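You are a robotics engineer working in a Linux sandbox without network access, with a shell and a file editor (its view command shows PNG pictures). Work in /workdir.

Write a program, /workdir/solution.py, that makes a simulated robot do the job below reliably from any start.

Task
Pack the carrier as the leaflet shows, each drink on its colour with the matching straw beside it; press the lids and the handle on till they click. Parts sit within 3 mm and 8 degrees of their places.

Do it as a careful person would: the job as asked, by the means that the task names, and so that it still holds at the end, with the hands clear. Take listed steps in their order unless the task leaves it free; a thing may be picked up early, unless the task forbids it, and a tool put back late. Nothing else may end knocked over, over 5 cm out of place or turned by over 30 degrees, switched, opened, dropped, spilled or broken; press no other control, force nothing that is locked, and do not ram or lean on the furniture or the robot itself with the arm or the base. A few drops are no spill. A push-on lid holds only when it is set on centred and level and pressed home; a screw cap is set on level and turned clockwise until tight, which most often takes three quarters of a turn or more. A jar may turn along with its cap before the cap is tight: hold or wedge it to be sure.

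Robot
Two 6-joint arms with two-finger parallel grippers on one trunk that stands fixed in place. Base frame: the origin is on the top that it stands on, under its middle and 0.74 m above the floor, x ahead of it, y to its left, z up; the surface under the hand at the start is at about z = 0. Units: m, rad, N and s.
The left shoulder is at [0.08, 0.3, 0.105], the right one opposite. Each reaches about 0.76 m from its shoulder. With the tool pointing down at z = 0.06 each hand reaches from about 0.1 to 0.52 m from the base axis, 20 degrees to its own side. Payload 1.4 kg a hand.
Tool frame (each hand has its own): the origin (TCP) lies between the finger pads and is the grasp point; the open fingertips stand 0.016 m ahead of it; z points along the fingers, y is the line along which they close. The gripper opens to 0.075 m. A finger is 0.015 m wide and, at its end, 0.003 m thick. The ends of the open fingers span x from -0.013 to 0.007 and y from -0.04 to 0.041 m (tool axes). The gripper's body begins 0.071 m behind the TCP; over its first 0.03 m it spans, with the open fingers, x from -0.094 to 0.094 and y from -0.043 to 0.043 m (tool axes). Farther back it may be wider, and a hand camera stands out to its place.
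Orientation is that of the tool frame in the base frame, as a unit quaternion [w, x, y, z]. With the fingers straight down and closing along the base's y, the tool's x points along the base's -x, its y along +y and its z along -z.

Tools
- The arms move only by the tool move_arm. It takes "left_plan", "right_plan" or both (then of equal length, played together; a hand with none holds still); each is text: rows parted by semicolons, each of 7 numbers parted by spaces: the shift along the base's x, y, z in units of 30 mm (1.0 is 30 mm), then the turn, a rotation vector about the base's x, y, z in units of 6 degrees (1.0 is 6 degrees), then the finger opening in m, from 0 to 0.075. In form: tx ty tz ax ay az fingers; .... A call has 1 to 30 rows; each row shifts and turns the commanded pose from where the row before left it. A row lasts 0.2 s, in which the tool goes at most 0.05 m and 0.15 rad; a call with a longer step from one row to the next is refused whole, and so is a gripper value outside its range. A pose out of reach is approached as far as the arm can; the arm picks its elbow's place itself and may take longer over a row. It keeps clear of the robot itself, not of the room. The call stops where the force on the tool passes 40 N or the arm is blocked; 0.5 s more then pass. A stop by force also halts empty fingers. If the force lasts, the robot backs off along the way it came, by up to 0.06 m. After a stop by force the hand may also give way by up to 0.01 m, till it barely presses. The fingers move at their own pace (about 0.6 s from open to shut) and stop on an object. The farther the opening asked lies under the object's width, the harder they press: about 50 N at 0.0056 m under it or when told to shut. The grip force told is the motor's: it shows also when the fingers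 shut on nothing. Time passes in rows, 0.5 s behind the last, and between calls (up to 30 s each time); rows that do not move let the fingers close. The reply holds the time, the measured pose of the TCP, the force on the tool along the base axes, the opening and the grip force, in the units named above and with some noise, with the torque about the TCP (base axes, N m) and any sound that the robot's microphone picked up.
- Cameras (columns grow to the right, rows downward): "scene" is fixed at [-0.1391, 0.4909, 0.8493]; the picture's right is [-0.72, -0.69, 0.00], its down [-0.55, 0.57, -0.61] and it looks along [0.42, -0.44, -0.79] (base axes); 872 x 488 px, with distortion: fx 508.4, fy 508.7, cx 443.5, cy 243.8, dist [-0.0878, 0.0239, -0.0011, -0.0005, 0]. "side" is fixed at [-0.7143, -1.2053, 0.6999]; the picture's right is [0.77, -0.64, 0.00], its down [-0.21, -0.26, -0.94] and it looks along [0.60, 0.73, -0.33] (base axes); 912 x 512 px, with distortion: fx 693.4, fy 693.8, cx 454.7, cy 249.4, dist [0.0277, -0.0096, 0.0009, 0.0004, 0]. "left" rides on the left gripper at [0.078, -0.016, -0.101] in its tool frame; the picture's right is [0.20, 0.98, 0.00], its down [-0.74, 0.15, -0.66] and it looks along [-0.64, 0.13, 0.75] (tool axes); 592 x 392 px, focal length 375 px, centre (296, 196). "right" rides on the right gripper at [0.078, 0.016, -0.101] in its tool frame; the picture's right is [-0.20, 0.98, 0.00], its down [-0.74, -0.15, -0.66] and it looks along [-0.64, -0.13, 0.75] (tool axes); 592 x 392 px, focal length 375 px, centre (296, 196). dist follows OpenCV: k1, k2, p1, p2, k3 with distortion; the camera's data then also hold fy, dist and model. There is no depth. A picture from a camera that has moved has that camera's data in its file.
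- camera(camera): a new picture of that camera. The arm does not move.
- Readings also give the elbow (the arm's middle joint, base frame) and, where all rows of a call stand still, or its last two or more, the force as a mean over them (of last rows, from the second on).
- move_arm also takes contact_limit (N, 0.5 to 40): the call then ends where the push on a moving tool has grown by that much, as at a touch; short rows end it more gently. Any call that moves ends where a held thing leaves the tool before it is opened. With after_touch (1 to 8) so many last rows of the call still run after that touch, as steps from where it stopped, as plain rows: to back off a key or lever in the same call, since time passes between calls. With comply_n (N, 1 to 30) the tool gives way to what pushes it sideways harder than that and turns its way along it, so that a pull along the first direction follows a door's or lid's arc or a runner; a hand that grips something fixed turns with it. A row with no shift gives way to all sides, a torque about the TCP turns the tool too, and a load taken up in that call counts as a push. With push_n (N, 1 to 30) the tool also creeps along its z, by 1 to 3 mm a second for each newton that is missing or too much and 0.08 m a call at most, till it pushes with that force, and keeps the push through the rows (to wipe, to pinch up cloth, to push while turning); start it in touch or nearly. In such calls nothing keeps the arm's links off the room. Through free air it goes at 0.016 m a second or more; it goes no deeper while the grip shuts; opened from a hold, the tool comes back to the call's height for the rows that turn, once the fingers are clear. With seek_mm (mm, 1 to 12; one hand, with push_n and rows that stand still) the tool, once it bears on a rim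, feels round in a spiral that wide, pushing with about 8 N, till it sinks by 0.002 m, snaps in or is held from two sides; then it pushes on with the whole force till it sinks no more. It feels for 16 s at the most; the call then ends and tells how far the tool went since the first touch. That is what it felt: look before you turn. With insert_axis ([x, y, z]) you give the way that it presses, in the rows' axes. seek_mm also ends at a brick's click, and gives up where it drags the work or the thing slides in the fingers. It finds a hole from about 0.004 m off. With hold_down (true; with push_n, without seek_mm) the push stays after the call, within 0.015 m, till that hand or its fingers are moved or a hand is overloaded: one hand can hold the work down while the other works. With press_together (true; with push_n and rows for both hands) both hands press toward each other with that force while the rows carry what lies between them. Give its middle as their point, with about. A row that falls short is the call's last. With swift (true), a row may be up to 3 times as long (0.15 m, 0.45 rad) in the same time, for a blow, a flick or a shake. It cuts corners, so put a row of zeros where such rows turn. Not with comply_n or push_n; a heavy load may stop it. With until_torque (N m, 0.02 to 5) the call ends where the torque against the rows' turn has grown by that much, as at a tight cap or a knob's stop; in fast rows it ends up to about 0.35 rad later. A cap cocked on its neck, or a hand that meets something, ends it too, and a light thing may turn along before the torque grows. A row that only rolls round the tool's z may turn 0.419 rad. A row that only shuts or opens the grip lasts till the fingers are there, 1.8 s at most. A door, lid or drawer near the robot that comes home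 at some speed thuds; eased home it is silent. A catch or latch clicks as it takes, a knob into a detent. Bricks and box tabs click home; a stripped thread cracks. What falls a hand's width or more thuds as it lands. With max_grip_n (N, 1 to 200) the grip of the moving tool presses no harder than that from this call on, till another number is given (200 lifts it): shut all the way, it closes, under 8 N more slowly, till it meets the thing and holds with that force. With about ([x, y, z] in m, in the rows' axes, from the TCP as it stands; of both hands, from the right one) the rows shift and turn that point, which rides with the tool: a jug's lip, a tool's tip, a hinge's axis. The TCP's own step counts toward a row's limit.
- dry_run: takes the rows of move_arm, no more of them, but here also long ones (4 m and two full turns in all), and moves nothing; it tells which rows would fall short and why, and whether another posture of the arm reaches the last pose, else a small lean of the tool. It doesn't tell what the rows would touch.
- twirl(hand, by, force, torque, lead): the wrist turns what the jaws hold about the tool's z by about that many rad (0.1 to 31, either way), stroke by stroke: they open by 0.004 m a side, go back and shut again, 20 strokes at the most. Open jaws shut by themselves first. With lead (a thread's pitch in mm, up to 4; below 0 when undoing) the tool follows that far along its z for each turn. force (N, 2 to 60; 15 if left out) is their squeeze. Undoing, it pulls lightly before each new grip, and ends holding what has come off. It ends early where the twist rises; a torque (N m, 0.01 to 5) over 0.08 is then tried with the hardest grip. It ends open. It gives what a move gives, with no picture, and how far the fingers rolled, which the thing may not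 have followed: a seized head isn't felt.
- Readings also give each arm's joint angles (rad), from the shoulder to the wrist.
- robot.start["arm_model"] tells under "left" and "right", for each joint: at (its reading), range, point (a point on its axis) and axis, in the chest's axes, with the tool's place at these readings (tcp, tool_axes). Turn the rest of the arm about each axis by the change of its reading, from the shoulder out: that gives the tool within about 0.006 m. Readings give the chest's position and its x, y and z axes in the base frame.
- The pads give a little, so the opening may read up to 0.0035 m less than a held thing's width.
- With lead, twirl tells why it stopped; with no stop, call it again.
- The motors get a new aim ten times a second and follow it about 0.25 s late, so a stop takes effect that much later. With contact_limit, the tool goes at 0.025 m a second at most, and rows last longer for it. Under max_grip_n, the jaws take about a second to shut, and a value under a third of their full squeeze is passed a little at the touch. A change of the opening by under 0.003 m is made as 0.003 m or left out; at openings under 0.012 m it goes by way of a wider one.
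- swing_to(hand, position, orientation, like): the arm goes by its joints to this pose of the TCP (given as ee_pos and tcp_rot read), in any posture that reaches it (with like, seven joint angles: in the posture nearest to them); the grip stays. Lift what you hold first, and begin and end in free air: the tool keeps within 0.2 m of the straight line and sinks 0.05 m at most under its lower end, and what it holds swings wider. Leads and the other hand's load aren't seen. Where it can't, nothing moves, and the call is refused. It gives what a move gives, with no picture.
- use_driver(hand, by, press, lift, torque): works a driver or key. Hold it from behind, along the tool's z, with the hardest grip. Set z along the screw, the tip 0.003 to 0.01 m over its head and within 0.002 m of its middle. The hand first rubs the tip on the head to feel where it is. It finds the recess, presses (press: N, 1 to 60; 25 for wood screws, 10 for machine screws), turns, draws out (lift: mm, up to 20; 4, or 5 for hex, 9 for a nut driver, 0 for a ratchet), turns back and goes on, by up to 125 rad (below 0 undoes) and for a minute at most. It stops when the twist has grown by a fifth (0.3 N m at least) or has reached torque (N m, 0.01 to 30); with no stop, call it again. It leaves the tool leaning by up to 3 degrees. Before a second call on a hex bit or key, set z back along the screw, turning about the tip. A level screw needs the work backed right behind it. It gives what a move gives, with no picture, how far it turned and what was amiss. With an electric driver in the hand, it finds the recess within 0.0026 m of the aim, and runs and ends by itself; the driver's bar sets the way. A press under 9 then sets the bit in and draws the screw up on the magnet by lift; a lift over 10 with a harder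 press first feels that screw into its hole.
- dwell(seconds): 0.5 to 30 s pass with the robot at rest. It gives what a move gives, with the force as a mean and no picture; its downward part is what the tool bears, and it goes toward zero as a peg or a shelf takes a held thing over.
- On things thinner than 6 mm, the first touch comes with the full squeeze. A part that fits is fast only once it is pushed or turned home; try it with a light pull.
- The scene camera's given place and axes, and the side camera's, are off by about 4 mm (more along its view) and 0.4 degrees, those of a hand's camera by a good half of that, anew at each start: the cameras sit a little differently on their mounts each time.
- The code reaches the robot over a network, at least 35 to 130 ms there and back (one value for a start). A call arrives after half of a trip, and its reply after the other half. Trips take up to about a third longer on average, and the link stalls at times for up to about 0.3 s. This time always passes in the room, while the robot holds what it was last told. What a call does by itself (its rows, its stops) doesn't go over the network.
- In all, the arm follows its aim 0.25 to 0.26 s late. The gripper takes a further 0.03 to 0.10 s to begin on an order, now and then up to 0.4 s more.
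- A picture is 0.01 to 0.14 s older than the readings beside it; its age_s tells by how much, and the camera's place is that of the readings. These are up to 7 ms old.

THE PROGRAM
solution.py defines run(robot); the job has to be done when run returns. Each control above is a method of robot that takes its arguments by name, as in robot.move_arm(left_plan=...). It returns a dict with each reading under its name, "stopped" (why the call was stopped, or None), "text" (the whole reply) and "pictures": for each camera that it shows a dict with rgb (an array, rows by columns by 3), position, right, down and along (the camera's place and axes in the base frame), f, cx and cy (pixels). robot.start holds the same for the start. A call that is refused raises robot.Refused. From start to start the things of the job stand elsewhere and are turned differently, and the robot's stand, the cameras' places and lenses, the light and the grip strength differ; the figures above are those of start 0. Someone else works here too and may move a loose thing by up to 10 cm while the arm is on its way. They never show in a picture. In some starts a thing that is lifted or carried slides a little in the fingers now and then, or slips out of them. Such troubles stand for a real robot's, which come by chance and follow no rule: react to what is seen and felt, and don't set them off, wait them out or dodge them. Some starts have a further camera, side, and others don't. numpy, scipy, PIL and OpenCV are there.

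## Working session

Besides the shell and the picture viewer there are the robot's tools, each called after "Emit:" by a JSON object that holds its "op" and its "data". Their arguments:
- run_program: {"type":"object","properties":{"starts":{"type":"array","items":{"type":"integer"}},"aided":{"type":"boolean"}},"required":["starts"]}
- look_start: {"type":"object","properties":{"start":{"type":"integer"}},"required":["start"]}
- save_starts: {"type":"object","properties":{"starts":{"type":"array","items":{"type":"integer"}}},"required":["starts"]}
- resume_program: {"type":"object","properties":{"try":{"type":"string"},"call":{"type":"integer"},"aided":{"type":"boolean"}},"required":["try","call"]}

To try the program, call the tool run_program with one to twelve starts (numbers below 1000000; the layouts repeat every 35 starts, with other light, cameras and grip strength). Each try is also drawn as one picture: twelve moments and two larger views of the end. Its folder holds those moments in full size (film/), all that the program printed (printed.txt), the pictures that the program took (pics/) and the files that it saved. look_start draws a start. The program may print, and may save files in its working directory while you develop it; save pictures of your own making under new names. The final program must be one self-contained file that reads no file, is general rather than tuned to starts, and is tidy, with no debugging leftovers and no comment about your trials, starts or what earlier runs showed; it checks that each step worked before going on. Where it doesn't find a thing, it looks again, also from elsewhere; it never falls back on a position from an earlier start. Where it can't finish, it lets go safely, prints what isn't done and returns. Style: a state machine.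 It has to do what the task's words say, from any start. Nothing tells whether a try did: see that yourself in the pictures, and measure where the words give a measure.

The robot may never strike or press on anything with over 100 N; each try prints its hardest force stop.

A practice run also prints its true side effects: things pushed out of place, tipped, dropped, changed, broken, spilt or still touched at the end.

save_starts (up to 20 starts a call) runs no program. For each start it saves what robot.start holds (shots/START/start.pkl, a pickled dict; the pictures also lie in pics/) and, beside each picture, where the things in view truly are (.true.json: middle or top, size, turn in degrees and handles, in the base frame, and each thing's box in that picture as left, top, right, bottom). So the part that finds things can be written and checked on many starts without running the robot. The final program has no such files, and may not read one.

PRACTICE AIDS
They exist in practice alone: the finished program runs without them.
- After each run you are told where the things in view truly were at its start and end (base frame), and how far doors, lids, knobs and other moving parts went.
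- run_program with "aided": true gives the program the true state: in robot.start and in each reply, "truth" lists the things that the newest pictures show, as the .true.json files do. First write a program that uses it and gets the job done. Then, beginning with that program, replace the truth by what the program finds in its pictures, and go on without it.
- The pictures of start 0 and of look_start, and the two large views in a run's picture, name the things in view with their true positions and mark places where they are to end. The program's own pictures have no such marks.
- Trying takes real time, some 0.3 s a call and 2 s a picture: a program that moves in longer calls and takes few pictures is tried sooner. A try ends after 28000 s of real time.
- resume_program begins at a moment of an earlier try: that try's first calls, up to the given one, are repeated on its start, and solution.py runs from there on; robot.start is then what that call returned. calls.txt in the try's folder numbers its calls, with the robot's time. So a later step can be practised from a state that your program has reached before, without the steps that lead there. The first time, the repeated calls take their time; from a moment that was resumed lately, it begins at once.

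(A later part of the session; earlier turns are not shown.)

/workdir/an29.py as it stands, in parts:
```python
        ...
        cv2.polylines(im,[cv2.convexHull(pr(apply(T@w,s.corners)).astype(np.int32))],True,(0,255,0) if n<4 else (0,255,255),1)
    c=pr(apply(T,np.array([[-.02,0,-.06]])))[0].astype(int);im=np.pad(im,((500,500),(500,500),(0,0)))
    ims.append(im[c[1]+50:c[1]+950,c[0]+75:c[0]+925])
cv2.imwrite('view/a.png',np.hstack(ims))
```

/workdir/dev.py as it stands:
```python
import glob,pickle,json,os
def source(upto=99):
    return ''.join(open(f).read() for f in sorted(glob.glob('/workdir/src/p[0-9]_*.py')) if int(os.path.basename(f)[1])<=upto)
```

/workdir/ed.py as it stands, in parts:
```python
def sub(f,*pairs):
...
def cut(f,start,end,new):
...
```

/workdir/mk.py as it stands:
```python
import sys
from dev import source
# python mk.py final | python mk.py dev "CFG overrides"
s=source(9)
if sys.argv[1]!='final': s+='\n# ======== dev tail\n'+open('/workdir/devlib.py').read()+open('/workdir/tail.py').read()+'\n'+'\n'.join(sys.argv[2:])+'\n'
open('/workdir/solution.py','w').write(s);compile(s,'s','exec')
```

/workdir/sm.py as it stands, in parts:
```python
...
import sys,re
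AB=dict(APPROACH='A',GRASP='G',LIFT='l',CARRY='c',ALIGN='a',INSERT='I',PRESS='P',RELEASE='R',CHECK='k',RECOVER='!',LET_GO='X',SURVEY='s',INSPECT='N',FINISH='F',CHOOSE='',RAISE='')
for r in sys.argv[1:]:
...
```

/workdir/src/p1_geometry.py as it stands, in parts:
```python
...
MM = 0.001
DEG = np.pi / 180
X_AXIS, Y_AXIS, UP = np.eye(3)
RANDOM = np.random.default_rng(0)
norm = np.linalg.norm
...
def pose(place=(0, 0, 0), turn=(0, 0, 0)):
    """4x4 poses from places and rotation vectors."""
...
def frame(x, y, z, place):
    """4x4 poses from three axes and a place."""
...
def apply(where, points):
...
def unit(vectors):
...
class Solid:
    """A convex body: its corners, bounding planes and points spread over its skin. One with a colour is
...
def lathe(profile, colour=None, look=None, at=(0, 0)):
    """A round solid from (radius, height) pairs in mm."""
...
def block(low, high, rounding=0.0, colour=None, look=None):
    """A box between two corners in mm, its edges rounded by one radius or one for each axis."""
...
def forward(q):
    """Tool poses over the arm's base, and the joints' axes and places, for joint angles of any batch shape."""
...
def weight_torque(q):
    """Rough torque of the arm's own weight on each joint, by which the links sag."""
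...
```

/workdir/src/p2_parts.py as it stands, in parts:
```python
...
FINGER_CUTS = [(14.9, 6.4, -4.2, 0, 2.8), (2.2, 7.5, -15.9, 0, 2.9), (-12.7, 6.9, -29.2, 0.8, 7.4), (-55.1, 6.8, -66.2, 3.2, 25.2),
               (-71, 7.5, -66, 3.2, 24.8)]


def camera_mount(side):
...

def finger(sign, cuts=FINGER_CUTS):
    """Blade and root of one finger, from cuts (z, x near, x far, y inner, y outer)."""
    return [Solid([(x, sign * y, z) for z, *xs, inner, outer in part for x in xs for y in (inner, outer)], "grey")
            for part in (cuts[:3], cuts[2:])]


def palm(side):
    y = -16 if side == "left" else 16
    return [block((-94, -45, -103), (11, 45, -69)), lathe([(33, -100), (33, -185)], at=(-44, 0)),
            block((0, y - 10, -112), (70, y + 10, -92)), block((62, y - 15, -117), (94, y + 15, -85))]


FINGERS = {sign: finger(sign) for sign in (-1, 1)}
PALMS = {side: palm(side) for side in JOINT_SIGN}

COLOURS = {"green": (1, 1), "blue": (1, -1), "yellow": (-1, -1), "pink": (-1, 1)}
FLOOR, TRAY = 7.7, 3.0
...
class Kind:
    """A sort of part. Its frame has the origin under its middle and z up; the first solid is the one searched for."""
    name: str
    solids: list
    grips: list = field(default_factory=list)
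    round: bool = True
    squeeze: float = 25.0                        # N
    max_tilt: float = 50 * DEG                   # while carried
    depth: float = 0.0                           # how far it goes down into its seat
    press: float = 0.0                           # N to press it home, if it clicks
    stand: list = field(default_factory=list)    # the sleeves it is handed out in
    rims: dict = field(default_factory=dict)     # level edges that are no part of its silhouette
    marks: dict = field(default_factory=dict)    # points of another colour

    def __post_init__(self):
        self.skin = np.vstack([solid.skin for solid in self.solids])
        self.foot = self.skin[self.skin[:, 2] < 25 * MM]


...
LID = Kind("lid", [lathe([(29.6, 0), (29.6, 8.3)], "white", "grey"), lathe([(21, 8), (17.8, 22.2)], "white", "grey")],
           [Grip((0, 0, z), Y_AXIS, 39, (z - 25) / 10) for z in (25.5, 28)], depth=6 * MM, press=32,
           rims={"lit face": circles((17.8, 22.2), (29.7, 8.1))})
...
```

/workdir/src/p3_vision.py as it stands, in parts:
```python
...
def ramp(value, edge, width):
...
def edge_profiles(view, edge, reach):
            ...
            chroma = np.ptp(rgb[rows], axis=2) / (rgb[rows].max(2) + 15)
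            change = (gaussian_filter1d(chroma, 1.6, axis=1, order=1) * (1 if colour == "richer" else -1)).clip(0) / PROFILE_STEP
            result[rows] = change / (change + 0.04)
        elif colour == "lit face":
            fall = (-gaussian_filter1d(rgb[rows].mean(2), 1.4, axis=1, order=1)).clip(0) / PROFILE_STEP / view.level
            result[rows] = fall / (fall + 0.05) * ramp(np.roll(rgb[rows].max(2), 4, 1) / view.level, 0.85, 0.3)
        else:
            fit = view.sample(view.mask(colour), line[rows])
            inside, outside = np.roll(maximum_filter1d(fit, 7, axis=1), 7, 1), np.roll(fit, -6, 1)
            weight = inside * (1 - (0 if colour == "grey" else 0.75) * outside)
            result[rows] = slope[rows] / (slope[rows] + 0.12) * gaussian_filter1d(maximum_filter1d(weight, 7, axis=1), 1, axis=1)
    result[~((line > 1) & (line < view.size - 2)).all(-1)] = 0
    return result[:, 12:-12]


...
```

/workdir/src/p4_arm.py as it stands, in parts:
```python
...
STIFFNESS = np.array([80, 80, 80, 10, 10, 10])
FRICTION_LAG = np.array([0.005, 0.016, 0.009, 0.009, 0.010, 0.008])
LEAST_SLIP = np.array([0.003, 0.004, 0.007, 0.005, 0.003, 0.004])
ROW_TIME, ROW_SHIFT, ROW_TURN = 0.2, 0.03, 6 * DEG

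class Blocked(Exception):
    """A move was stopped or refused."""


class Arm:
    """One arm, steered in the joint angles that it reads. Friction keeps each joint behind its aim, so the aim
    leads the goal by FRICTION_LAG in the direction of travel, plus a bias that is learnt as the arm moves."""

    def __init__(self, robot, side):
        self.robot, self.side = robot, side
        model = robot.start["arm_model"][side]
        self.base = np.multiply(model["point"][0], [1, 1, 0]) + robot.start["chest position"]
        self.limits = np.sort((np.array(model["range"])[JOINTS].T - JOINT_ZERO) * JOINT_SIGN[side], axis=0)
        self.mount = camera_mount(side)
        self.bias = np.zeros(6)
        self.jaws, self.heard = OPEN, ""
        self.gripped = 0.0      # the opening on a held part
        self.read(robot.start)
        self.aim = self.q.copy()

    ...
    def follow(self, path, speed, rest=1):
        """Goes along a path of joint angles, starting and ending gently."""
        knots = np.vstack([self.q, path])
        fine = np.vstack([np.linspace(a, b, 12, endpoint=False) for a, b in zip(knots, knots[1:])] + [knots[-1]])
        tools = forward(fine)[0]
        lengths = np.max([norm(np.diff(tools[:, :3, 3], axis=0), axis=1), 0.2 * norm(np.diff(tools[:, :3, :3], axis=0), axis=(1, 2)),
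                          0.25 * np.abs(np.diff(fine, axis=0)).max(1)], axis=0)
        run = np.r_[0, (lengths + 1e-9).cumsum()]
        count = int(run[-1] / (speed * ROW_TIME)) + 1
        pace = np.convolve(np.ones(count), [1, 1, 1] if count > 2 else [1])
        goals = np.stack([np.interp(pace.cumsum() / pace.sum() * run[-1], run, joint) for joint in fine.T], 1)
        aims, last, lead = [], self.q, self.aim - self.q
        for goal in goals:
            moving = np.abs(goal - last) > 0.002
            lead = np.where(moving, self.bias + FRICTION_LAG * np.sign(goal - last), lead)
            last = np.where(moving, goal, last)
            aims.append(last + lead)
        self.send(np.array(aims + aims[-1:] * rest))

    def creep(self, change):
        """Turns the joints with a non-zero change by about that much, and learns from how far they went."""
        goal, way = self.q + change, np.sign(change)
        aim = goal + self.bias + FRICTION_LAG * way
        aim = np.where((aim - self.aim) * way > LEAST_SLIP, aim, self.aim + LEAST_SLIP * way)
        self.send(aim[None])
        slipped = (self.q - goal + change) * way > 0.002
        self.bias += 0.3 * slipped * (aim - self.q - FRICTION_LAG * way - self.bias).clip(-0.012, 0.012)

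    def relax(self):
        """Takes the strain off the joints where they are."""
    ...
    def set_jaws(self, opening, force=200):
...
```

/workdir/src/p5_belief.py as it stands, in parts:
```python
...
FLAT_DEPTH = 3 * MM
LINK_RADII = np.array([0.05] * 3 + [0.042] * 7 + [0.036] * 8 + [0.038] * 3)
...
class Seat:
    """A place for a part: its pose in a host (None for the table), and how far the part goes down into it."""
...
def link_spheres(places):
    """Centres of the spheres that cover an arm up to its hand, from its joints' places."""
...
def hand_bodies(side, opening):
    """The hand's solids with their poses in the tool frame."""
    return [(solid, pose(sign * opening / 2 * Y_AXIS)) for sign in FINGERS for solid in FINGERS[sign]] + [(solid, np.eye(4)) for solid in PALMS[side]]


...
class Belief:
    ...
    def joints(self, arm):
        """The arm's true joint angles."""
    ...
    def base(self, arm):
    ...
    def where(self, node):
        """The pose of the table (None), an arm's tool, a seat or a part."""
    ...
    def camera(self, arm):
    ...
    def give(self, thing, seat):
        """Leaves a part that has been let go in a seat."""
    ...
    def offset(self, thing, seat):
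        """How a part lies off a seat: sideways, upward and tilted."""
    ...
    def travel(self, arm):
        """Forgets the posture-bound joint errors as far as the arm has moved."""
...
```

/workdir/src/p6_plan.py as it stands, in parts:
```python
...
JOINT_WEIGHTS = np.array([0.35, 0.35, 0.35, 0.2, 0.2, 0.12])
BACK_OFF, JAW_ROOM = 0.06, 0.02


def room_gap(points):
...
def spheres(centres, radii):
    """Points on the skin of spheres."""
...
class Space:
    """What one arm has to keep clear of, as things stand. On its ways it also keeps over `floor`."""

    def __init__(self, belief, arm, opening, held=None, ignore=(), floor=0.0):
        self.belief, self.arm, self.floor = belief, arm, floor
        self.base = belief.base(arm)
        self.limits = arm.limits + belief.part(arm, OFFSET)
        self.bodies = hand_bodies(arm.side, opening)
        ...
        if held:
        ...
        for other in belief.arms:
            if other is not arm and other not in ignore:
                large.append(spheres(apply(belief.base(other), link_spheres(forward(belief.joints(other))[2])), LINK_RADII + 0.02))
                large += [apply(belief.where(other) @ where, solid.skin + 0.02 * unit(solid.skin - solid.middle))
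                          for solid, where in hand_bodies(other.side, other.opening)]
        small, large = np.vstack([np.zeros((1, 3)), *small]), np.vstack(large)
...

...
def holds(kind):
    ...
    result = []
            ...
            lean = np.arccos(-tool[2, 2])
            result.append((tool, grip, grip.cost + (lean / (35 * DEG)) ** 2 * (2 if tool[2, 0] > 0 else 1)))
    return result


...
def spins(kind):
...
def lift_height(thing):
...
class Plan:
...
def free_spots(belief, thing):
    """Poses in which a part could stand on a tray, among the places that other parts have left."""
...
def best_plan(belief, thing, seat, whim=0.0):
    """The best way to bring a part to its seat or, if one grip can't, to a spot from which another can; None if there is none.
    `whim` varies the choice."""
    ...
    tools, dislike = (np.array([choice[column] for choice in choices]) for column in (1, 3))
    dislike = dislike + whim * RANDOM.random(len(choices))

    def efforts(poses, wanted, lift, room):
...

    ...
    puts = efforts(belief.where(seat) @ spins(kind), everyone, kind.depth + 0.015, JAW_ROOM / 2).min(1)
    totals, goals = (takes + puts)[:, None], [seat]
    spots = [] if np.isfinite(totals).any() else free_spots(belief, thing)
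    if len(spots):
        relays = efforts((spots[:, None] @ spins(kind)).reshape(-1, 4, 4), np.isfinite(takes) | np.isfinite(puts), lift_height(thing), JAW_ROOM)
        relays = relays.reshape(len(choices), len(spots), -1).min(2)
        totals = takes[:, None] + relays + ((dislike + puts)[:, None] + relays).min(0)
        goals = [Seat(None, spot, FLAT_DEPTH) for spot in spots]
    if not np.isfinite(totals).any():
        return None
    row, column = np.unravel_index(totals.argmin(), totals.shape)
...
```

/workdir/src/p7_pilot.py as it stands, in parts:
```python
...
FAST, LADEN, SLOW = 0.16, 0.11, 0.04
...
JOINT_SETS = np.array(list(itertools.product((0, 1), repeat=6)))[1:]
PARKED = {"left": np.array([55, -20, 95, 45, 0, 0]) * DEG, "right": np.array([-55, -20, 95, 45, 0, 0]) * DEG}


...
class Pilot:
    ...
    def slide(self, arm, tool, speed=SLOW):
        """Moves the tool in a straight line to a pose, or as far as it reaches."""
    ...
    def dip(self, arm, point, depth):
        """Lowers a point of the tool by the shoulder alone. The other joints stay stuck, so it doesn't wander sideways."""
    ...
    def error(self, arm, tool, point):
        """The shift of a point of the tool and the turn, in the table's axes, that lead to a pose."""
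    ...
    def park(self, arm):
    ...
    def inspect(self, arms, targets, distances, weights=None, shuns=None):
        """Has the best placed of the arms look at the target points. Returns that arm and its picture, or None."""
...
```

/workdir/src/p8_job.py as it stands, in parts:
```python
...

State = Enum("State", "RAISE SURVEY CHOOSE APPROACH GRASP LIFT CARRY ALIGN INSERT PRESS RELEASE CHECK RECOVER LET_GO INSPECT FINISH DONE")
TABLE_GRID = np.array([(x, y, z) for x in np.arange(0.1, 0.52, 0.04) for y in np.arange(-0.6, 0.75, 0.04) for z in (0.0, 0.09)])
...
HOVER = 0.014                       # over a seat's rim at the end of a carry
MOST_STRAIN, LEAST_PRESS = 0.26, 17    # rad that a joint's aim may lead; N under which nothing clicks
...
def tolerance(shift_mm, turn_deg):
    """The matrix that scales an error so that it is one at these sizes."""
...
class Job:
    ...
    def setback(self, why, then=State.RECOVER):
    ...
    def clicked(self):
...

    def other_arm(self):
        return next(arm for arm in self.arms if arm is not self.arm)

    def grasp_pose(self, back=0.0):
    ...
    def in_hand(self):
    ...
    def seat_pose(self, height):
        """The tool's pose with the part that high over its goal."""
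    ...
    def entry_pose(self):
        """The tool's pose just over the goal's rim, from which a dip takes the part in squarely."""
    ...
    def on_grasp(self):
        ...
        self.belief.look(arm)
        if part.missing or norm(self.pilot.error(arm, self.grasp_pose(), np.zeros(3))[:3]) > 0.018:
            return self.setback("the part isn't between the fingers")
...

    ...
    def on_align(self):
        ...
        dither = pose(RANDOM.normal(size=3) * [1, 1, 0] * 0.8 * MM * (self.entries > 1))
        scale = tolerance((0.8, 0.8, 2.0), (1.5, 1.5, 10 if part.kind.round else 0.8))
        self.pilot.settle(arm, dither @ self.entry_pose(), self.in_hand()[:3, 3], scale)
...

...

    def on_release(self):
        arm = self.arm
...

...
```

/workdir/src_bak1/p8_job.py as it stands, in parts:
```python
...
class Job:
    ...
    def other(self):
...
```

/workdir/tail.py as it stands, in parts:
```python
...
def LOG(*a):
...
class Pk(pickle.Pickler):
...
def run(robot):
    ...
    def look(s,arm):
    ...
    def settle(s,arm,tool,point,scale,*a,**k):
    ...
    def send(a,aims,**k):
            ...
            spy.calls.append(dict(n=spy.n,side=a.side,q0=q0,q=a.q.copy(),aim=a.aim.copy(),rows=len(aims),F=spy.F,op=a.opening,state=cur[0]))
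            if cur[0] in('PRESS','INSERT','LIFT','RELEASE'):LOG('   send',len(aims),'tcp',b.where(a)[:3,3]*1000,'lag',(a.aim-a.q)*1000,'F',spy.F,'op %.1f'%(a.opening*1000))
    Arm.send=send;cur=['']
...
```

View /workdir/view/a.png

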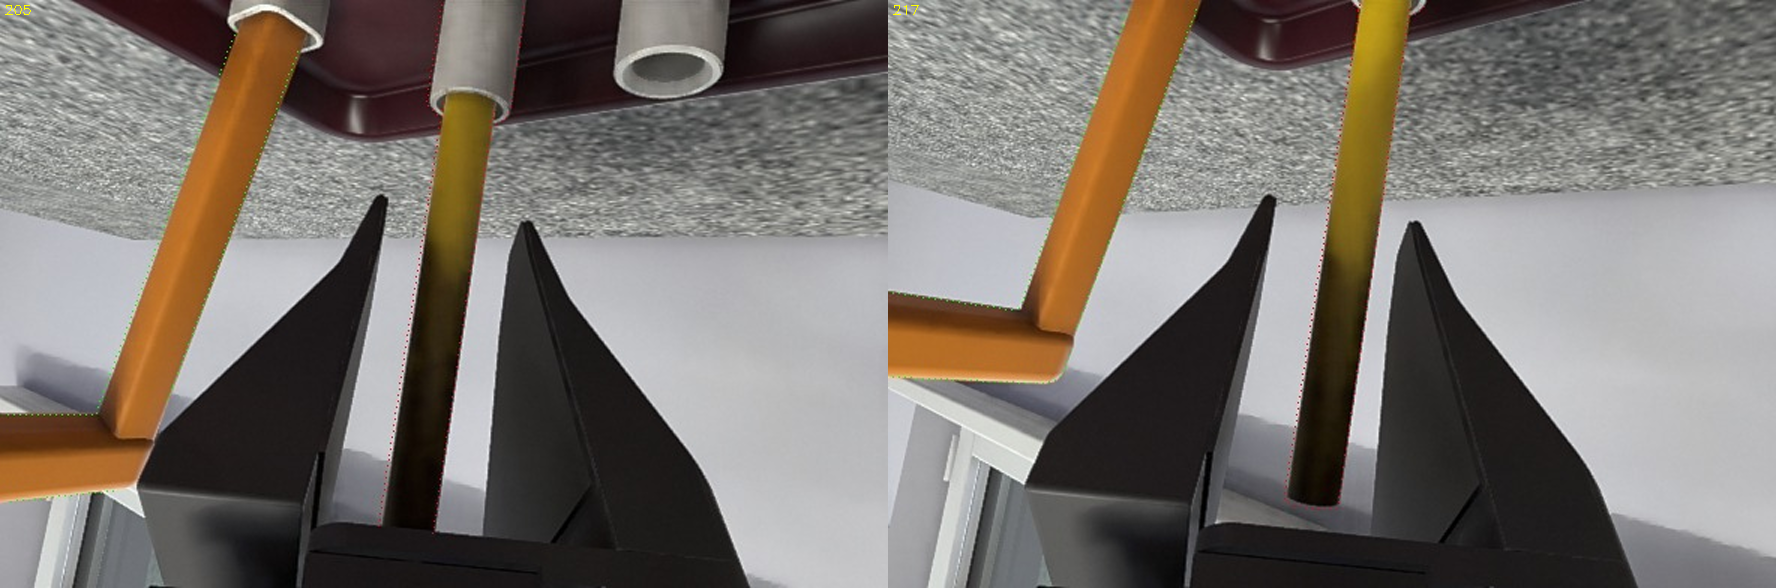

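```bash
cd /workdir && cat ed.py
python - <<'E'
from ed import *
sub('p2','''def palm(side):
    y = -16 if side == "left" else 16
    return [block((-94, -45, -103), (11, 45, -69)), lathe([(33, -100), (33, -185)], at=(-44, 0)),
            block((0, y - 10, -112), (70, y + 10, -92)), block((62, y - 15, -117), (94, y + 15, -85))]


FINGERS = {sign: finger(sign) for sign in (-1, 1)}
''','''def palm(side):
    """Rail, motor, the camera's strut and the camera."""
    y = -16 if side == "left" else 16
    return [block((-95, -45, -92), (4, 45, -69)), lathe([(33, -90), (33, -185)], at=(-44, 0)),
            block((-20, y - 8, -125), (70, y + 8, -103)), block((55, y - 19, -128), (95, y + 19, -85), 8)]


FINGERS = {sign: [finger(sign, cuts) for cuts in (FINGER_CUTS[:3], FINGER_CUTS[2:])] for sign in (-1, 1)}
HEELS = {sign: finger(sign, HEEL_CUTS) for sign in (-1, 1)}
''','''def finger(sign, cuts=FINGER_CUTS):
    """Blade and root of one finger, from cuts (z, x near, x far, y inner, y outer)."""
    return [Solid([(x, sign * y, z) for z, *xs, inner, outer in part for x in xs for y in (inner, outer)], "grey")
            for part in (cuts[:3], cuts[2:])]
''','''def finger(sign, cuts):
    """A piece of a finger, from cuts (z, x near, x far, y inner, y outer)."""
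    return Solid([(x, sign * y, z) for z, *xs, inner, outer in cuts for x in xs for y in (inner, outer)], "grey")
''','''               (-71, 7.5, -66, 3.2, 24.8)]
''','''               (-71, 7.5, -66, 3.2, 24.8)]
HEEL_CUTS = [(-24, -30, -46, 1, 12), (-49, -30, -95, 3, 24), (-71, -30, -95, 3, 25)]
''','''    max_tilt: float = 50 * DEG                   # while carried
''','''    max_tilt: float = 50 * DEG                   # while carried
    easy_lean: float = 35 * DEG                  # of the hand that holds it
''','''for z in (25.5, 28)], depth=6 * MM, press=32,''','''for z in (25.5, 28)], easy_lean=28 * DEG, depth=6 * MM, press=32,''')
sub('p5','''    """The hand's solids with their poses in the tool frame."""
    return [(solid, pose(sign * opening / 2 * Y_AXIS)) for sign in FINGERS for solid in FINGERS[sign]] + [(solid, np.eye(4)) for solid in PALMS[side]]
''','''    """The hand's solids with their poses in the tool frame. Its own camera sees the first five."""
    slides = {sign: pose(sign * opening / 2 * Y_AXIS) for sign in FINGERS}
    return ([(solid, slides[sign]) for sign in FINGERS for solid in FINGERS[sign]] + [(solid, np.eye(4)) for solid in PALMS[side]]
            + [(HEELS[sign], slides[sign]) for sign in HEELS])
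''')
sub('p3','''            inside, outside = np.roll(maximum_filter1d(fit, 7, axis=1), 7, 1), np.roll(fit, -6, 1)
''','''            shaded = 0.8 * (1 - ramp(rgb[rows].max(2) / view.level, 0.5, 0.2))
            inside, outside = np.roll(maximum_filter1d(np.maximum(fit, shaded), 7, axis=1), 7, 1), np.roll(fit, -6, 1)
''')
sub('p4','''FRICTION_LAG = np.array([0.005, 0.016, 0.009, 0.009, 0.010, 0.008])
''','''FRICTION_LAG = np.array([0.005, 0.006, 0.004, 0.011, 0.010, 0.008])
LOAD_LAG = np.array([0, 0.002, 0.002, 0, 0, 0])      # more for each N m that a joint bears
''','''class Blocked(Exception):''','''def friction_lag(q):
    return FRICTION_LAG + LOAD_LAG * np.abs(weight_torque(q))


class Blocked(Exception):''','''leads the goal by FRICTION_LAG in the direction of travel''','''leads the goal by that lag in the direction of travel''',
'''        self.bias = np.zeros(6)
''','''        self.bias = -LOAD_LAG
''','''        for goal in goals:
''','''        for goal, lag in zip(goals, friction_lag(goals)):
''','''self.bias + FRICTION_LAG * np.sign(goal - last), lead)''','''self.bias + lag * np.sign(goal - last), lead)''',
'''        aim = goal + self.bias + FRICTION_LAG * way
''','''        lag = friction_lag(goal) * way
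        aim = goal + self.bias + lag
''','''(aim - self.q - FRICTION_LAG * way - self.bias)''','''(aim - self.q - lag - self.bias)''')
sub('p6','''            if other is not arm and other not in ignore:
                large.append(spheres(apply(belief.base(other), link_spheres(forward(belief.joints(other))[2])), LINK_RADII + 0.02))
                large += [apply(belief.where(other) @ where, solid.skin + 0.02 * unit(solid.skin - solid.middle))
''','''            if other is not arm:
                tool, _, places = forward(PARKED[other.side] if other in ignore else belief.joints(other))
                large.append(spheres(apply(belief.base(other), link_spheres(places)), LINK_RADII + 0.02))
                large += [apply(belief.base(other) @ tool @ where, solid.skin + 0.02 * unit(solid.skin - solid.middle))
''','''    """What one arm has to keep clear of, as things stand. On its ways it also keeps over `floor`."""''',
'''    """What one arm has to keep clear of, as things stand; an arm that is ignored counts as parked. On its ways it also keeps over `floor`."""''',
'''BACK_OFF, JAW_ROOM = 0.06, 0.02
''','''BACK_OFF, JAW_ROOM = 0.06, 0.02
PARKED = {"left": np.array([55, -20, 95, 45, 0, 0]) * DEG, "right": np.array([-55, -20, 95, 45, 0, 0]) * DEG}
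''','''(lean / (35 * DEG)) ** 2''','''(lean / kind.easy_lean) ** 2''')
cut('p6','''    totals, goals = (takes + puts)[:, None], [seat]''','''    if not np.isfinite(totals).any():''','''    totals, goals = (takes + puts)[:, None], [seat]
    detour = 30 if kind.stand else 2
    spots = free_spots(belief, thing) if totals.min() > detour + 1 and thing.parent is None else []
    if len(spots):
        relays = efforts((spots[:, None] @ spins(kind)).reshape(-1, 4, 4), np.isfinite(takes) | np.isfinite(puts), lift_height(thing), JAW_ROOM)
        relays = relays.reshape(len(choices), len(spots), -1).min(2)
        totals = np.c_[totals, detour + (takes - 0.7 * dislike)[:, None] + relays + ((dislike + puts)[:, None] + relays).min(0)]
        goals += [Seat(None, spot, FLAT_DEPTH) for spot in spots]
''')
sub('p6','''"""The best way to bring a part to its seat or, if one grip can't, to a spot from which another can; None if there is none.''','''"""The best way to bring a part to its seat, or to a spot from which a better grip can; None if there is none.''',
'''    dislike = dislike + whim * RANDOM.random(len(choices))
''','''    dislike = dislike + whim * RANDOM.random(len(choices))
''')
sub('p7','''PARKED = {"left": np.array([55, -20, 95, 45, 0, 0]) * DEG, "right": np.array([-55, -20, 95, 45, 0, 0]) * DEG}
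''','')
sub('p8','ALIGN INSERT PRESS RELEASE','ALIGN INSERT PRESS WITHDRAW RELEASE',
'''        if part.missing or norm(self.pilot.error(arm, self.grasp_pose(), np.zeros(3))[:3]) > 0.018:''','''        if norm(self.pilot.error(arm, self.grasp_pose(), np.zeros(3))[:3]) > 0.018:''',
'''    def other_arm(self):''','''    def entered(self):
        """Whether the part in the hand has gone down into its goal."""
        sideways, up, tilt = self.belief.offset(self.part, self.goal)
        upright = self.belief.where(self.part)[2, 2] > np.cos(6 * DEG)
        return up < max(3.6 * MM, 0.3 * self.goal.depth) and (self.goal.host is None or sideways < 4 * MM and tilt < 5 * DEG and upright)

    def other_arm(self):''')
cut('p8','''        scale = tolerance((0.8, 0.8, 2.0)''','''    def on_release(self):''','''        scale = tolerance((0.8, 0.8, 2.5), (1.5, 1.5, 10 if part.kind.round else 0.8))
        self.entries += 1
        left_over = self.pilot.settle(arm, dither @ self.entry_pose(), self.in_hand()[:3, 3], scale, tries=12)
        return State.INSERT if left_over < 1.5 + 0.5 * self.entries else State.WITHDRAW

    def on_insert(self):
        arm, part, goal = self.arm, self.part, self.goal
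        self.pilot.dip(arm, self.in_hand()[:3, 3], self.belief.offset(part, goal)[1] - max(goal.depth - 14 * MM, -2 * MM))
        if goal.depth > 0.01 and self.belief.offset(part, goal)[1] < goal.depth - 4 * MM:
            self.pilot.slide(arm, self.seat_pose(-3 * MM), SLOW / 2)
        self.belief.look(arm)
        if not self.entered():
            return State.WITHDRAW
        return State.PRESS if part.kind.press and goal is self.task.seat else State.RELEASE

    def on_press(self):
        """Presses ever harder until the click. A hand that leans too far for that lets go, and a better grip is taken."""
        arm, force = self.arm, self.part.kind.press
        start, strain = arm.aim.copy(), self.pilot.strain(arm, self.in_hand()[:3, 3], -UP)
        most = min(force, MOST_STRAIN / np.abs(strain).max())
        steps_left = 2
        for level in np.linspace(0.25, 1, 7) * most if most > LEAST_PRESS else []:
            arm.send(np.linspace(arm.aim, start + level * strain, 4)[1:])
            steps_left -= self.clicked()
            if not steps_left:
                break
        arm.relax()
        if self.clicked():
            return State.RELEASE
        self.belief.look(arm)
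        return State.RELEASE if self.entered() and (most < 0.75 * force or self.entries > 1) else State.WITHDRAW

    def on_withdraw(self):
        """Lifts a part off the rim for another try; a drink that it has tilted drops back."""
        goal = self.goal
        self.pilot.slide(self.arm, pose((goal.depth + HOVER - self.belief.offset(self.part, goal)[1]) * UP) @ self.belief.where(self.arm))
        if goal.host and goal.host.seats:
            self.belief.give(goal.host, goal.host.seats[0])
        return State.ALIGN if self.entries < 4 else self.setback("the part doesn't go in")

''')
E
sed -i "s/LET_GO='X'/LET_GO='X',WITHDRAW='w'/" sm.py; sed -i "s/'PRESS','INSERT','LIFT','RELEASE'/'PRESS','INSERT','LIFT','RELEASE','WITHDRAW'/" tail.py; cat tplan.py; python mk.py dev MAX_REC=12
```

```text
def sub(f,*pairs):
    import glob
    p=glob.glob(f'/workdir/src/{f}*')[0] if f[0]=='p' and f[1].isdigit() else '/workdir/'+f;s=open(p).read()
    for a,b in zip(pairs[::2],pairs[1::2]):
        assert s.count(a)==1,(s.count(a),a[:80]);s=s.replace(a,b)
    open(p,'w').write(s)
def cut(f,start,end,new):
    import glob
    p=glob.glob(f'/workdir/src/{f}*')[0] if f[0]=='p' and f[1].isdigit() else '/workdir/'+f;s=open(p).read()
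    assert s.count(start)==1,(s.count(start),start);i=s.index(start);j=len(s) if end is None else s.index(end,i+1);open(p,'w').write(s[:i]+new+s[j:])
from dev import *
exec(source(6));import time,sys
np.set_printoptions(precision=2,suppress=True,linewidth=200)
class R: Refused=Exception
def setup(n):
    r=R();r.start=pickle.load(open(f'shots/{n}/start.pkl','rb'));arms=[Arm(r,h) for h in('left','right')]
    TH=json.load(open(f'shots/{n}/pics/000_scene.true.json'))['things'];things=[];k=iter(['pink','green','yellow','blue']);k2=iter(['pink','green','yellow','blue']);W=[]
    for t in TH:
        nm=t['name'];c=''
        if 'jelly' in nm:c=next(k);K=drink(c)
        elif 'straw' in nm:c=next(k2);K=straw(c)
        else:K={'cup carrier':CARRIER,'drink lid':LID,'tall ice pack':PACK,'syrup bottle':BOTTLE,'carrier handle':HANDLE}[nm]
        things.append(Thing((c+' '+K.name).strip(),K));W.append(pose(t['centre'][:2]+[t['foot_top_z'][0]],[0,0,t['yaw']*DEG]))
    b=Belief(arms,things);b.state[:]=0
    for t,w in zip(things,W): b.put(t,None,w,np.zeros((6,6)));t.in_stand=bool(t.kind.stand)
    return b
if __name__=='__main__':
  for n in map(int,sys.argv[1:]):
    b=setup(n);C=b.where(b.carrier);o='%d '%n;t0=time.time();wells=iter(WELLS.values())
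    for name in('drink','lid','bottle','ice pack','straw','handle'):
        o+=' |'+name[:3]
        for t in[t for t in b.things if t.kind.name==name]:
            c=t.name.split()[0];xy=WELLS[c] if name=='drink' else next(wells) if name=='lid' else SOCKETS[c] if name=='straw' else(107,0) if name=='bottle' else(0,0)
            seat=C@pose(np.array([*xy,FLOOR+(79 if name=='lid' else 0)])*MM);P=best_plan(b,t,Seat(None,seat,t.kind.depth))
            if P: p=P;o+=' %s%.0f%s'%(p.arm.side[0],np.degrees(np.arctan2(-p.hold[2,0],-p.hold[2,2])),'' if p.goal.local is seat else 'SPOT%s%.0f'%(p.goal.local[:2,3],twist_of(p.goal.local)[5]/DEG))+('@%s%s'%(p.grip.point[1],'xyz'[p.grip.axis.argmax()]) if name=='handle' else '@%d'%p.grip.point[2] if name in('straw','bottle') else '')
            else:o+=' NONE'
            b.leave_stand(t);b.put(t,None,seat,np.zeros((6,6)));t.in_stand=False
    print(o,'%.0fs'%(time.time()-t0),flush=True)
```

```bash
cd /workdir && ls shots | tr '\n' ' '; echo; (OMP_NUM_THREADS=1 timeout 550 python tplan.py 0 1 2 3 4 5 6 7 8 9 10 11 12 13 49 15 16 17 > /tmp/a.txt 2>&1 &  OMP_NUM_THREADS=1 timeout 550 python tplan.py 18 19 20 21 22 23 24 25 26 27 28 29 30 31 32 33 34 > /tmp/b.txt 2>&1; wait); cat /tmp/a.txt /tmp/b.txt
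```

```text
0 1 10 11 12 13 15 16 17 18 19 2 20 21 22 23 24 25 26 27 28 29 3 30 31 32 33 34 4 49 5 6 7 8 9 
0  |dri l15 l7 l15 l7 |lid r15 r22 r30 r22 |bot l15@76 |ice l15 |str r30@135 r-15@70 r45@100 r30@100 |han r30@0x 6s
1  |dri l15 l22 l7 l15 |lid r22 r15 r22 r38 |bot l22@76 |ice l15 |str r53@115 r30@135 r30@100 r15@100 |han r38@0x 7s
2  |dri l15 l7 l15 l7 |lid r15 r22 r30 r22 |bot l15@76 |ice l15 |str r30@135 r22@135 r45@100 r30@115 |han r30@0x 7s
3  |dri l7 l15 l7 l7 |lid l15 l15 l15 l22 |bot l15@76 |ice l22 |str l45@135 l38@115 l45@100 l38@115 |han r60@-25x 7s
4  |dri l7 l15 l7 l7 |lid r22 r15 l22 r38 |bot l15@76 |ice l15 |str r53@115 r-15@70 r38@100 r15@100 |han r45@0x 8s
5  |dri l7 l7 l7 l7 |lid l15 l15 l15 l22 |bot l15@76 |ice l15 |str r53@135 l38@115 l45@100 l38@115 |han r53@0x 7s
6  |dri l15 l30 l7 l15 |lid r15 r15 r15 r22 |bot l30@76 |ice l15 |str r38@135 r-15@70 r22@115 r15@100 |han r22@0x 6s
7  |dri l7 l15 l7 l7 |lid l15 l15 l7 l22 |bot l-0@53 |ice l22 |str l45@135 l38@115 l45@115 r22@100 |han l68@0x 6s
8  |dri l15 l22 l7 l15 |lid r15 r15 r22 r22 |bot l22@76 |ice l15 |str r45@135 r22@135 r22@100 r15@100 |han r30@0x 7s
9  |dri l7 l15 l7 l15 |lid r22 r15 r22 r38 |bot l22@76 |ice l15 |str r53@135 r30@135 r30@100 r15@100 |han r30@0x 7s
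10  |dri l7 l7 l7 l7 |lid l15 l15 l7 l22 |bot l-0@53 |ice l15 |str l45@135 l38@115 l45@115 r22@100 |han l68@0x 7s
11  |dri l7 l7 l7 l7 |lid l7 l15 l15 l22 |bot l15@76 |ice l15 |str r38@135 l38@135 l45@100 l38@115 |han r38@0x 7s
12  |dri l7 l7 l7 l7 |lid l15 l15 l15 l22 |bot l15@76 |ice l15 |str r45@135 l38@115 l45@100 r45@115 |han r45@0x 7s
13  |dri l7 l15 l7 l7 |lid l15 l15 l15 l22 |bot l7@53 |ice l15 |str l45@135 l38@115 l45@115 r22@85 |han l68@0x 7s
49  |dri l15 l7 l22 l15 |lid r22 r22 r15 r15 |bot l-7@53 |ice l15 |str r22@135 r30@135 r22@115 r38@100 |han r38@0x 7s
15  |dri l15 l7 l7 l7 |lid r15 r22 r30 r22 |bot l-7@53 |ice l15 |str r30@135 r22@135 r45@100 r22@115 |han r30@0x 7s
16  |dri l7 l7 l7 l7 |lid l15 l15 l15 l22 |bot l-0@53 |ice l15 |str l45@135 l38@115 l45@115 r22@100 |han l68@0x 7s
17  |dri l22 l38 l15 l22 |lid r15 r15 r15 r22 |bot l38@76 |ice l22 |str r38@135 r-15@70 r22@115 r15@100 |han r30@0x 7s
18  |dri l7 l7 l7 l7 |lid l7 l15 l15 l22 |bot l-7@53 |ice l15 |str r30@135 l38@115 r30@115 l30@85 |han l68@0x 7s
19  |dri l15 l7 l15 l7 |lid l15 r22 l22 r22 |bot l15@76 |ice l15 |str r38@135 r-15@70 r45@100 r30@115 |han r30@0x 7s
20  |dri l7 l7 l7 l7 |lid l15 l15 l7 l22 |bot l7@53 |ice l15 |str r45@115 l38@115 r22@115 l30@85 |han r45@0x 7s
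21  |dri l7 l7 l7 l7 |lid l15 l15 l15 l22 |bot l-0@53 |ice l22 |str l45@135 l38@115 l45@115 r22@100 |han l68@0x 7s
22  |dri l7 l15 l7 l7 |lid l15 l15 l15 l22 |bot l7@53 |ice l15 |str l45@135 l38@115 l45@115 r22@100 |han l68@0x 7s
23  |dri l7 l7 l7 l7 |lid l7 l15 l15 l22 |bot l-7@53 |ice l15 |str r30@135 l38@115 l45@100 l30@85 |han r60@0x 7s
24  |dri l7 l7 l7 l7 |lid l15 l15 l15 l22 |bot l7@53 |ice l15 |str r53@135 l38@115 r22@115 l30@85 |han r45@0x 6s
25  |dri l7 l7 l7 l15 |lid l22 r22 r15 r22 |bot l7@53 |ice l15 |str r22@135 r45@115 r15@100 r30@100 |han r30@0x 6s
26  |dri l15 l7 l15 l7 |lid r22 r30 r22 r15 |bot l-15@53 |ice l15 |str r22@135 r30@135 r22@115 r38@85 |han r30@0x 7s
27  |dri l15 l22 l7 l15 |lid r22 r15 r22 r30 |bot l22@76 |ice l15 |str r45@135 r22@135 r22@100 r15@100 |han r30@0x 7s
28  |dri l7 l7 l7 l7 |lid l15 l15 l15 l22 |bot l-0@53 |ice l15 |str l45@135 l38@115 l45@100 r22@85 |han l68@0x 6s
29  |dri l7 l7 l15 l15 |lid l22 r22 r15 r15 |bot l15@76 |ice l15 |str r22@135 r45@115 r15@100 r38@100 |han r68SPOT[0.33 0.35]150@-25x 8s
30  |dri l7 l15 l7 l22 |lid r22 r15 r15 r15 |bot l22@76 |ice l15 |str r22@135 r38@135 r15@100 r15@85 |han r22@0x 7s
31  |dri l7 l7 l7 l7 |lid l15 l15 l15 l22 |bot l15@76 |ice l15 |str r45@135 l38@115 l45@100 r45@100 |han r45@0x 7s
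32  |dri l7 l7 l7 l7 |lid l15 l15 l7 l22 |bot l7@53 |ice l15 |str r60@115 l38@115 r30@115 l30@85 |han r45@-25x 7s
33  |dri l15 l7 l15 l7 |lid r15 r22 r30 r22 |bot l15@76 |ice l15 |str r22@135 r22@135 r38@100 r22@115 |han r22@0x 8s
34  |dri l7 l7 l7 l7 |lid l7 l15 l15 l22 |bot l15@76 |ice l15 |str r45@135 l38@135 l45@100 l30@85 |han r45@0x 8s
```

```bash
cd /workdir && python - <<'E'
from ed import *
sub('p6','''    detour = 30 if kind.stand else 2
''','''    detour, pardon = (30, 0) if kind.stand else (1.5, 0.7)     # a part that needs a stand is set down only if it must be
''','(takes - 0.7 * dislike)','(takes - pardon * dislike)')
E
OMP_NUM_THREADS=1 timeout 550 python tplan.py 29 1 17
cat > hookcam.py <<'E'
def HK(job,st,spy,n=[0]):
    if st is not State.CHOOSE or n[0]:return
    n[0]=1;L,R=job.arms;b=job.belief;job.pilot.floor=0.16
    L.set_jaws(0.03)
    for roll in (0,1.57,-1.57):
        q=np.array([-0.9,0.0,1.5,0.3,0,roll]);LOG('pose',job.pilot.travel(L,q))
        for k in range(2):
            T=b.where(L);P=apply(T,np.array([[.09,-.016,-.1],[-.09,0,-.06],[0,0,-.12],[0,0,-.2],[.06,0,-.14]]))
            job.pilot.inspect([R],P,(0.22,0.35),shuns=T[:3,0] if k else T[:3,2])
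        job.pilot.park(R)
    raise SystemError
E
cat mk.py
```

```text
29  |dri l7 l7 l15 l15 |lid l22 r22 r15 r15 |bot l15@76 |ice l15 |str r22@135 r45@135 r15@100 r38@100 |han r22SPOT[ 0.31 -0.21]75@0x 8s
1  |dri l15 l22 l7 l15 |lid r22 r15 r22 r38 |bot l22@76 |ice l15 |str r53@115 r30@135 r30@100 r15@100 |han r38@0x 8s
17  |dri l22 l38 l15 l22 |lid r15 r15 r15 r22 |bot l38@76 |ice l22 |str r38@135 r-15@70 r22@115 r15@100 |han r30@0x 7s
import sys
from dev import source
# python mk.py final | python mk.py dev "CFG overrides"
s=source(9)
if sys.argv[1]!='final': s+='\n# ======== dev tail\n'+open('/workdir/devlib.py').read()+open('/workdir/tail.py').read()+'\n'+'\n'.join(sys.argv[2:])+'\n'
open('/workdir/solution.py','w').write(s);compile(s,'s','exec')
```

```bash
cd /workdir && python mk.py dev "$(cat hookcam.py)" "HOOK=HK"
```

```text
(no output)
```

Emit:
{"op": "run_program", "data": {"starts": [2], "aided": true}}

```text
start 2: the program ran to its end; ended at 180 s after 75 calls; force stops 0; side effects: none; picture: runs/013_start2/film.png
truly, at the start (base frame, m): cup carrier middle [0.342, 0.084, 0.022], turned 171.0 degrees; jelly drink middle [0.245, 0.293, 0.046], turned -85.0 degrees; wide straw middle [0.47, -0.285, 0.078], turned -90.0 degrees; jelly drink middle [0.321, 0.415, 0.046], turned -85.0 degrees; wide straw middle [0.47, -0.195, 0.078], turned -90.0 degrees; jelly drink middle [0.33, 0.3, 0.046], turned -85.0 degrees; wide straw middle [0.47, -0.33, 0.078], turned -90.0 degrees; jelly drink middle [0.236, 0.408, 0.046], turned -85.0 degrees; wide straw middle [0.47, -0.24, 0.078], turned -90.0 degrees; tall ice pack middle [0.416, 0.422, 0.038], turned -85.0 degrees; syrup bottle middle [0.425, 0.308, 0.039], turned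 -85.0 degrees; drink lid middle [0.265, -0.207, 0.014], turned -90.0 degrees; drink lid middle [0.265, -0.295, 0.014], turned -90.0 degrees; drink lid middle [0.36, -0.207, 0.014], turned -90.0 degrees; drink lid middle [0.36, -0.295, 0.014], turned -90.0 degrees; carrier handle middle [0.38, -0.38, 0.074], turned -90.0 degrees
truly, at the end (base frame, m): cup carrier middle [0.342, 0.084, 0.022], turned 171.0 degrees; jelly drink middle [0.245, 0.293, 0.046], turned -85.0 degrees; wide straw middle [0.47, -0.285, 0.078], turned -90.0 degrees; jelly drink middle [0.321, 0.415, 0.046], turned -85.0 degrees; wide straw middle [0.47, -0.195, 0.078], turned -90.0 degrees; jelly drink middle [0.33, 0.3, 0.046], turned -85.0 degrees; wide straw middle [0.47, -0.33, 0.078], turned -90.0 degrees; jelly drink middle [0.236, 0.408, 0.046], turned -85.0 degrees; wide straw middle [0.47, -0.24, 0.078], turned -90.0 degrees; tall ice pack middle [0.416, 0.422, 0.038], turned -85.0 degrees; syrup bottle middle [0.425, 0.308, 0.039], turned -85.0 degrees; drink lid middle [0.265, -0.207, 0.014], turned -90.0 degrees; drink lid middle [0.265, -0.295, 0.014], turned -90.0 degrees; drink lid middle [0.36, -0.207, 0.014], turned -90.0 degrees; drink lid middle [0.36, -0.295, 0.014], turned -90.0 degrees; carrier handle middle [0.38, -0.38, 0.074], turned -90.0 degrees
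Traceback (most recent call last):
  File "solution.py", line 2001, in run
    try:job.run(state)
        ~~~~~~~^^^^^^^
  File "solution.py", line 1570, in run
    state = getattr(self, f"on_{state.name.lower()}")()
  File "solution.py", line 1986, in g
    cur[0]=st.name;save(job,'st/%04d_%s.pkl'%(spy.n,st.name),state=st.name,n=spy.n);HOOK(s,st,spy)
                                                                                    ~~~~^^^^^^^^^^
  File "solution.py", line 2015, in HK
    raise SystemError
SystemError

done 0 calls 75 looks 27
```

```bash
cd /workdir && python mk.py dev MAX_REC=12; sed -i 's/K=4$/K=2/; s/np.pad(im,((500,500),(500,500),(0,0)))/np.pad(im,((500,500),(500,500),(0,0)))/; s/ims.append(im\[c\[1\]+50:c\[1\]+950,c\[0\]+75:c\[0\]+925\])/ims.append(im[c[1]+200:c[1]+800,c[0]+200:c[0]+800])/; s/\[\[-.02,0,-.06\]\]/[[0,0,-.11]]/' an29.py; sed -i "s#cv2.imwrite('view/a.png',np.hstack(ims))#cv2.imwrite('view/a.png',np.vstack([np.hstack(ims[:3]),np.hstack(ims[3:])]))#" an29.py; python an29.py runs/013_start2/st/look02[2-7].pkl; grep -c . runs/013_start2/log.txt; grep "^pose\|^  look" runs/013_start2/log.txt | cut -c1-60
```

```text
178
  look 1 right 2.4s  missing [] unknown 14
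  look 2 left 1.4s  missing [] unknown 14
  look 3 left 1.6s  missing [] unknown 9
  look 4 left 0.9s  missing [] unknown 8
  look 5 right 0.7s  missing [] unknown 8
  look 6 left 0.7s  missing [] unknown 8
  look 7 right 0.9s  missing [] unknown 8
  look 8 left 0.8s  missing [] unknown 8
  look 9 right 1.0s  missing [] unknown 4
  look 10 right 0.7s  missing [] unknown 1
  look 11 right 0.5s  missing [] unknown 0
  look 12 left 0.4s  missing [] unknown 0
  look 13 right 0.3s  missing [] unknown 0
  look 14 left 0.4s  missing [] unknown 0
  look 15 left 0.2s  missing [] unknown 0
  look 16 right 0.3s  missing [] unknown 0
  look 17 left 0.1s  missing [] unknown 0
  look 18 right 0.4s  missing [] unknown 0
  look 19 right 0.3s  missing [] unknown 0
  look 20 left 0.5s  missing ['lid 1'] unknown 0
  look 21 right 0.2s  missing [] unknown 0
pose False
  look 22 right 0.2s  missing [] unknown 0
  look 23 right 0.2s  missing [] unknown 0
pose True
  look 24 right 0.3s  missing [] unknown 0
  look 25 right 0.3s  missing [] unknown 0
pose True
  look 26 right 0.3s  missing [] unknown 0
  look 27 right 0.2s  missing [] unknown 0
```

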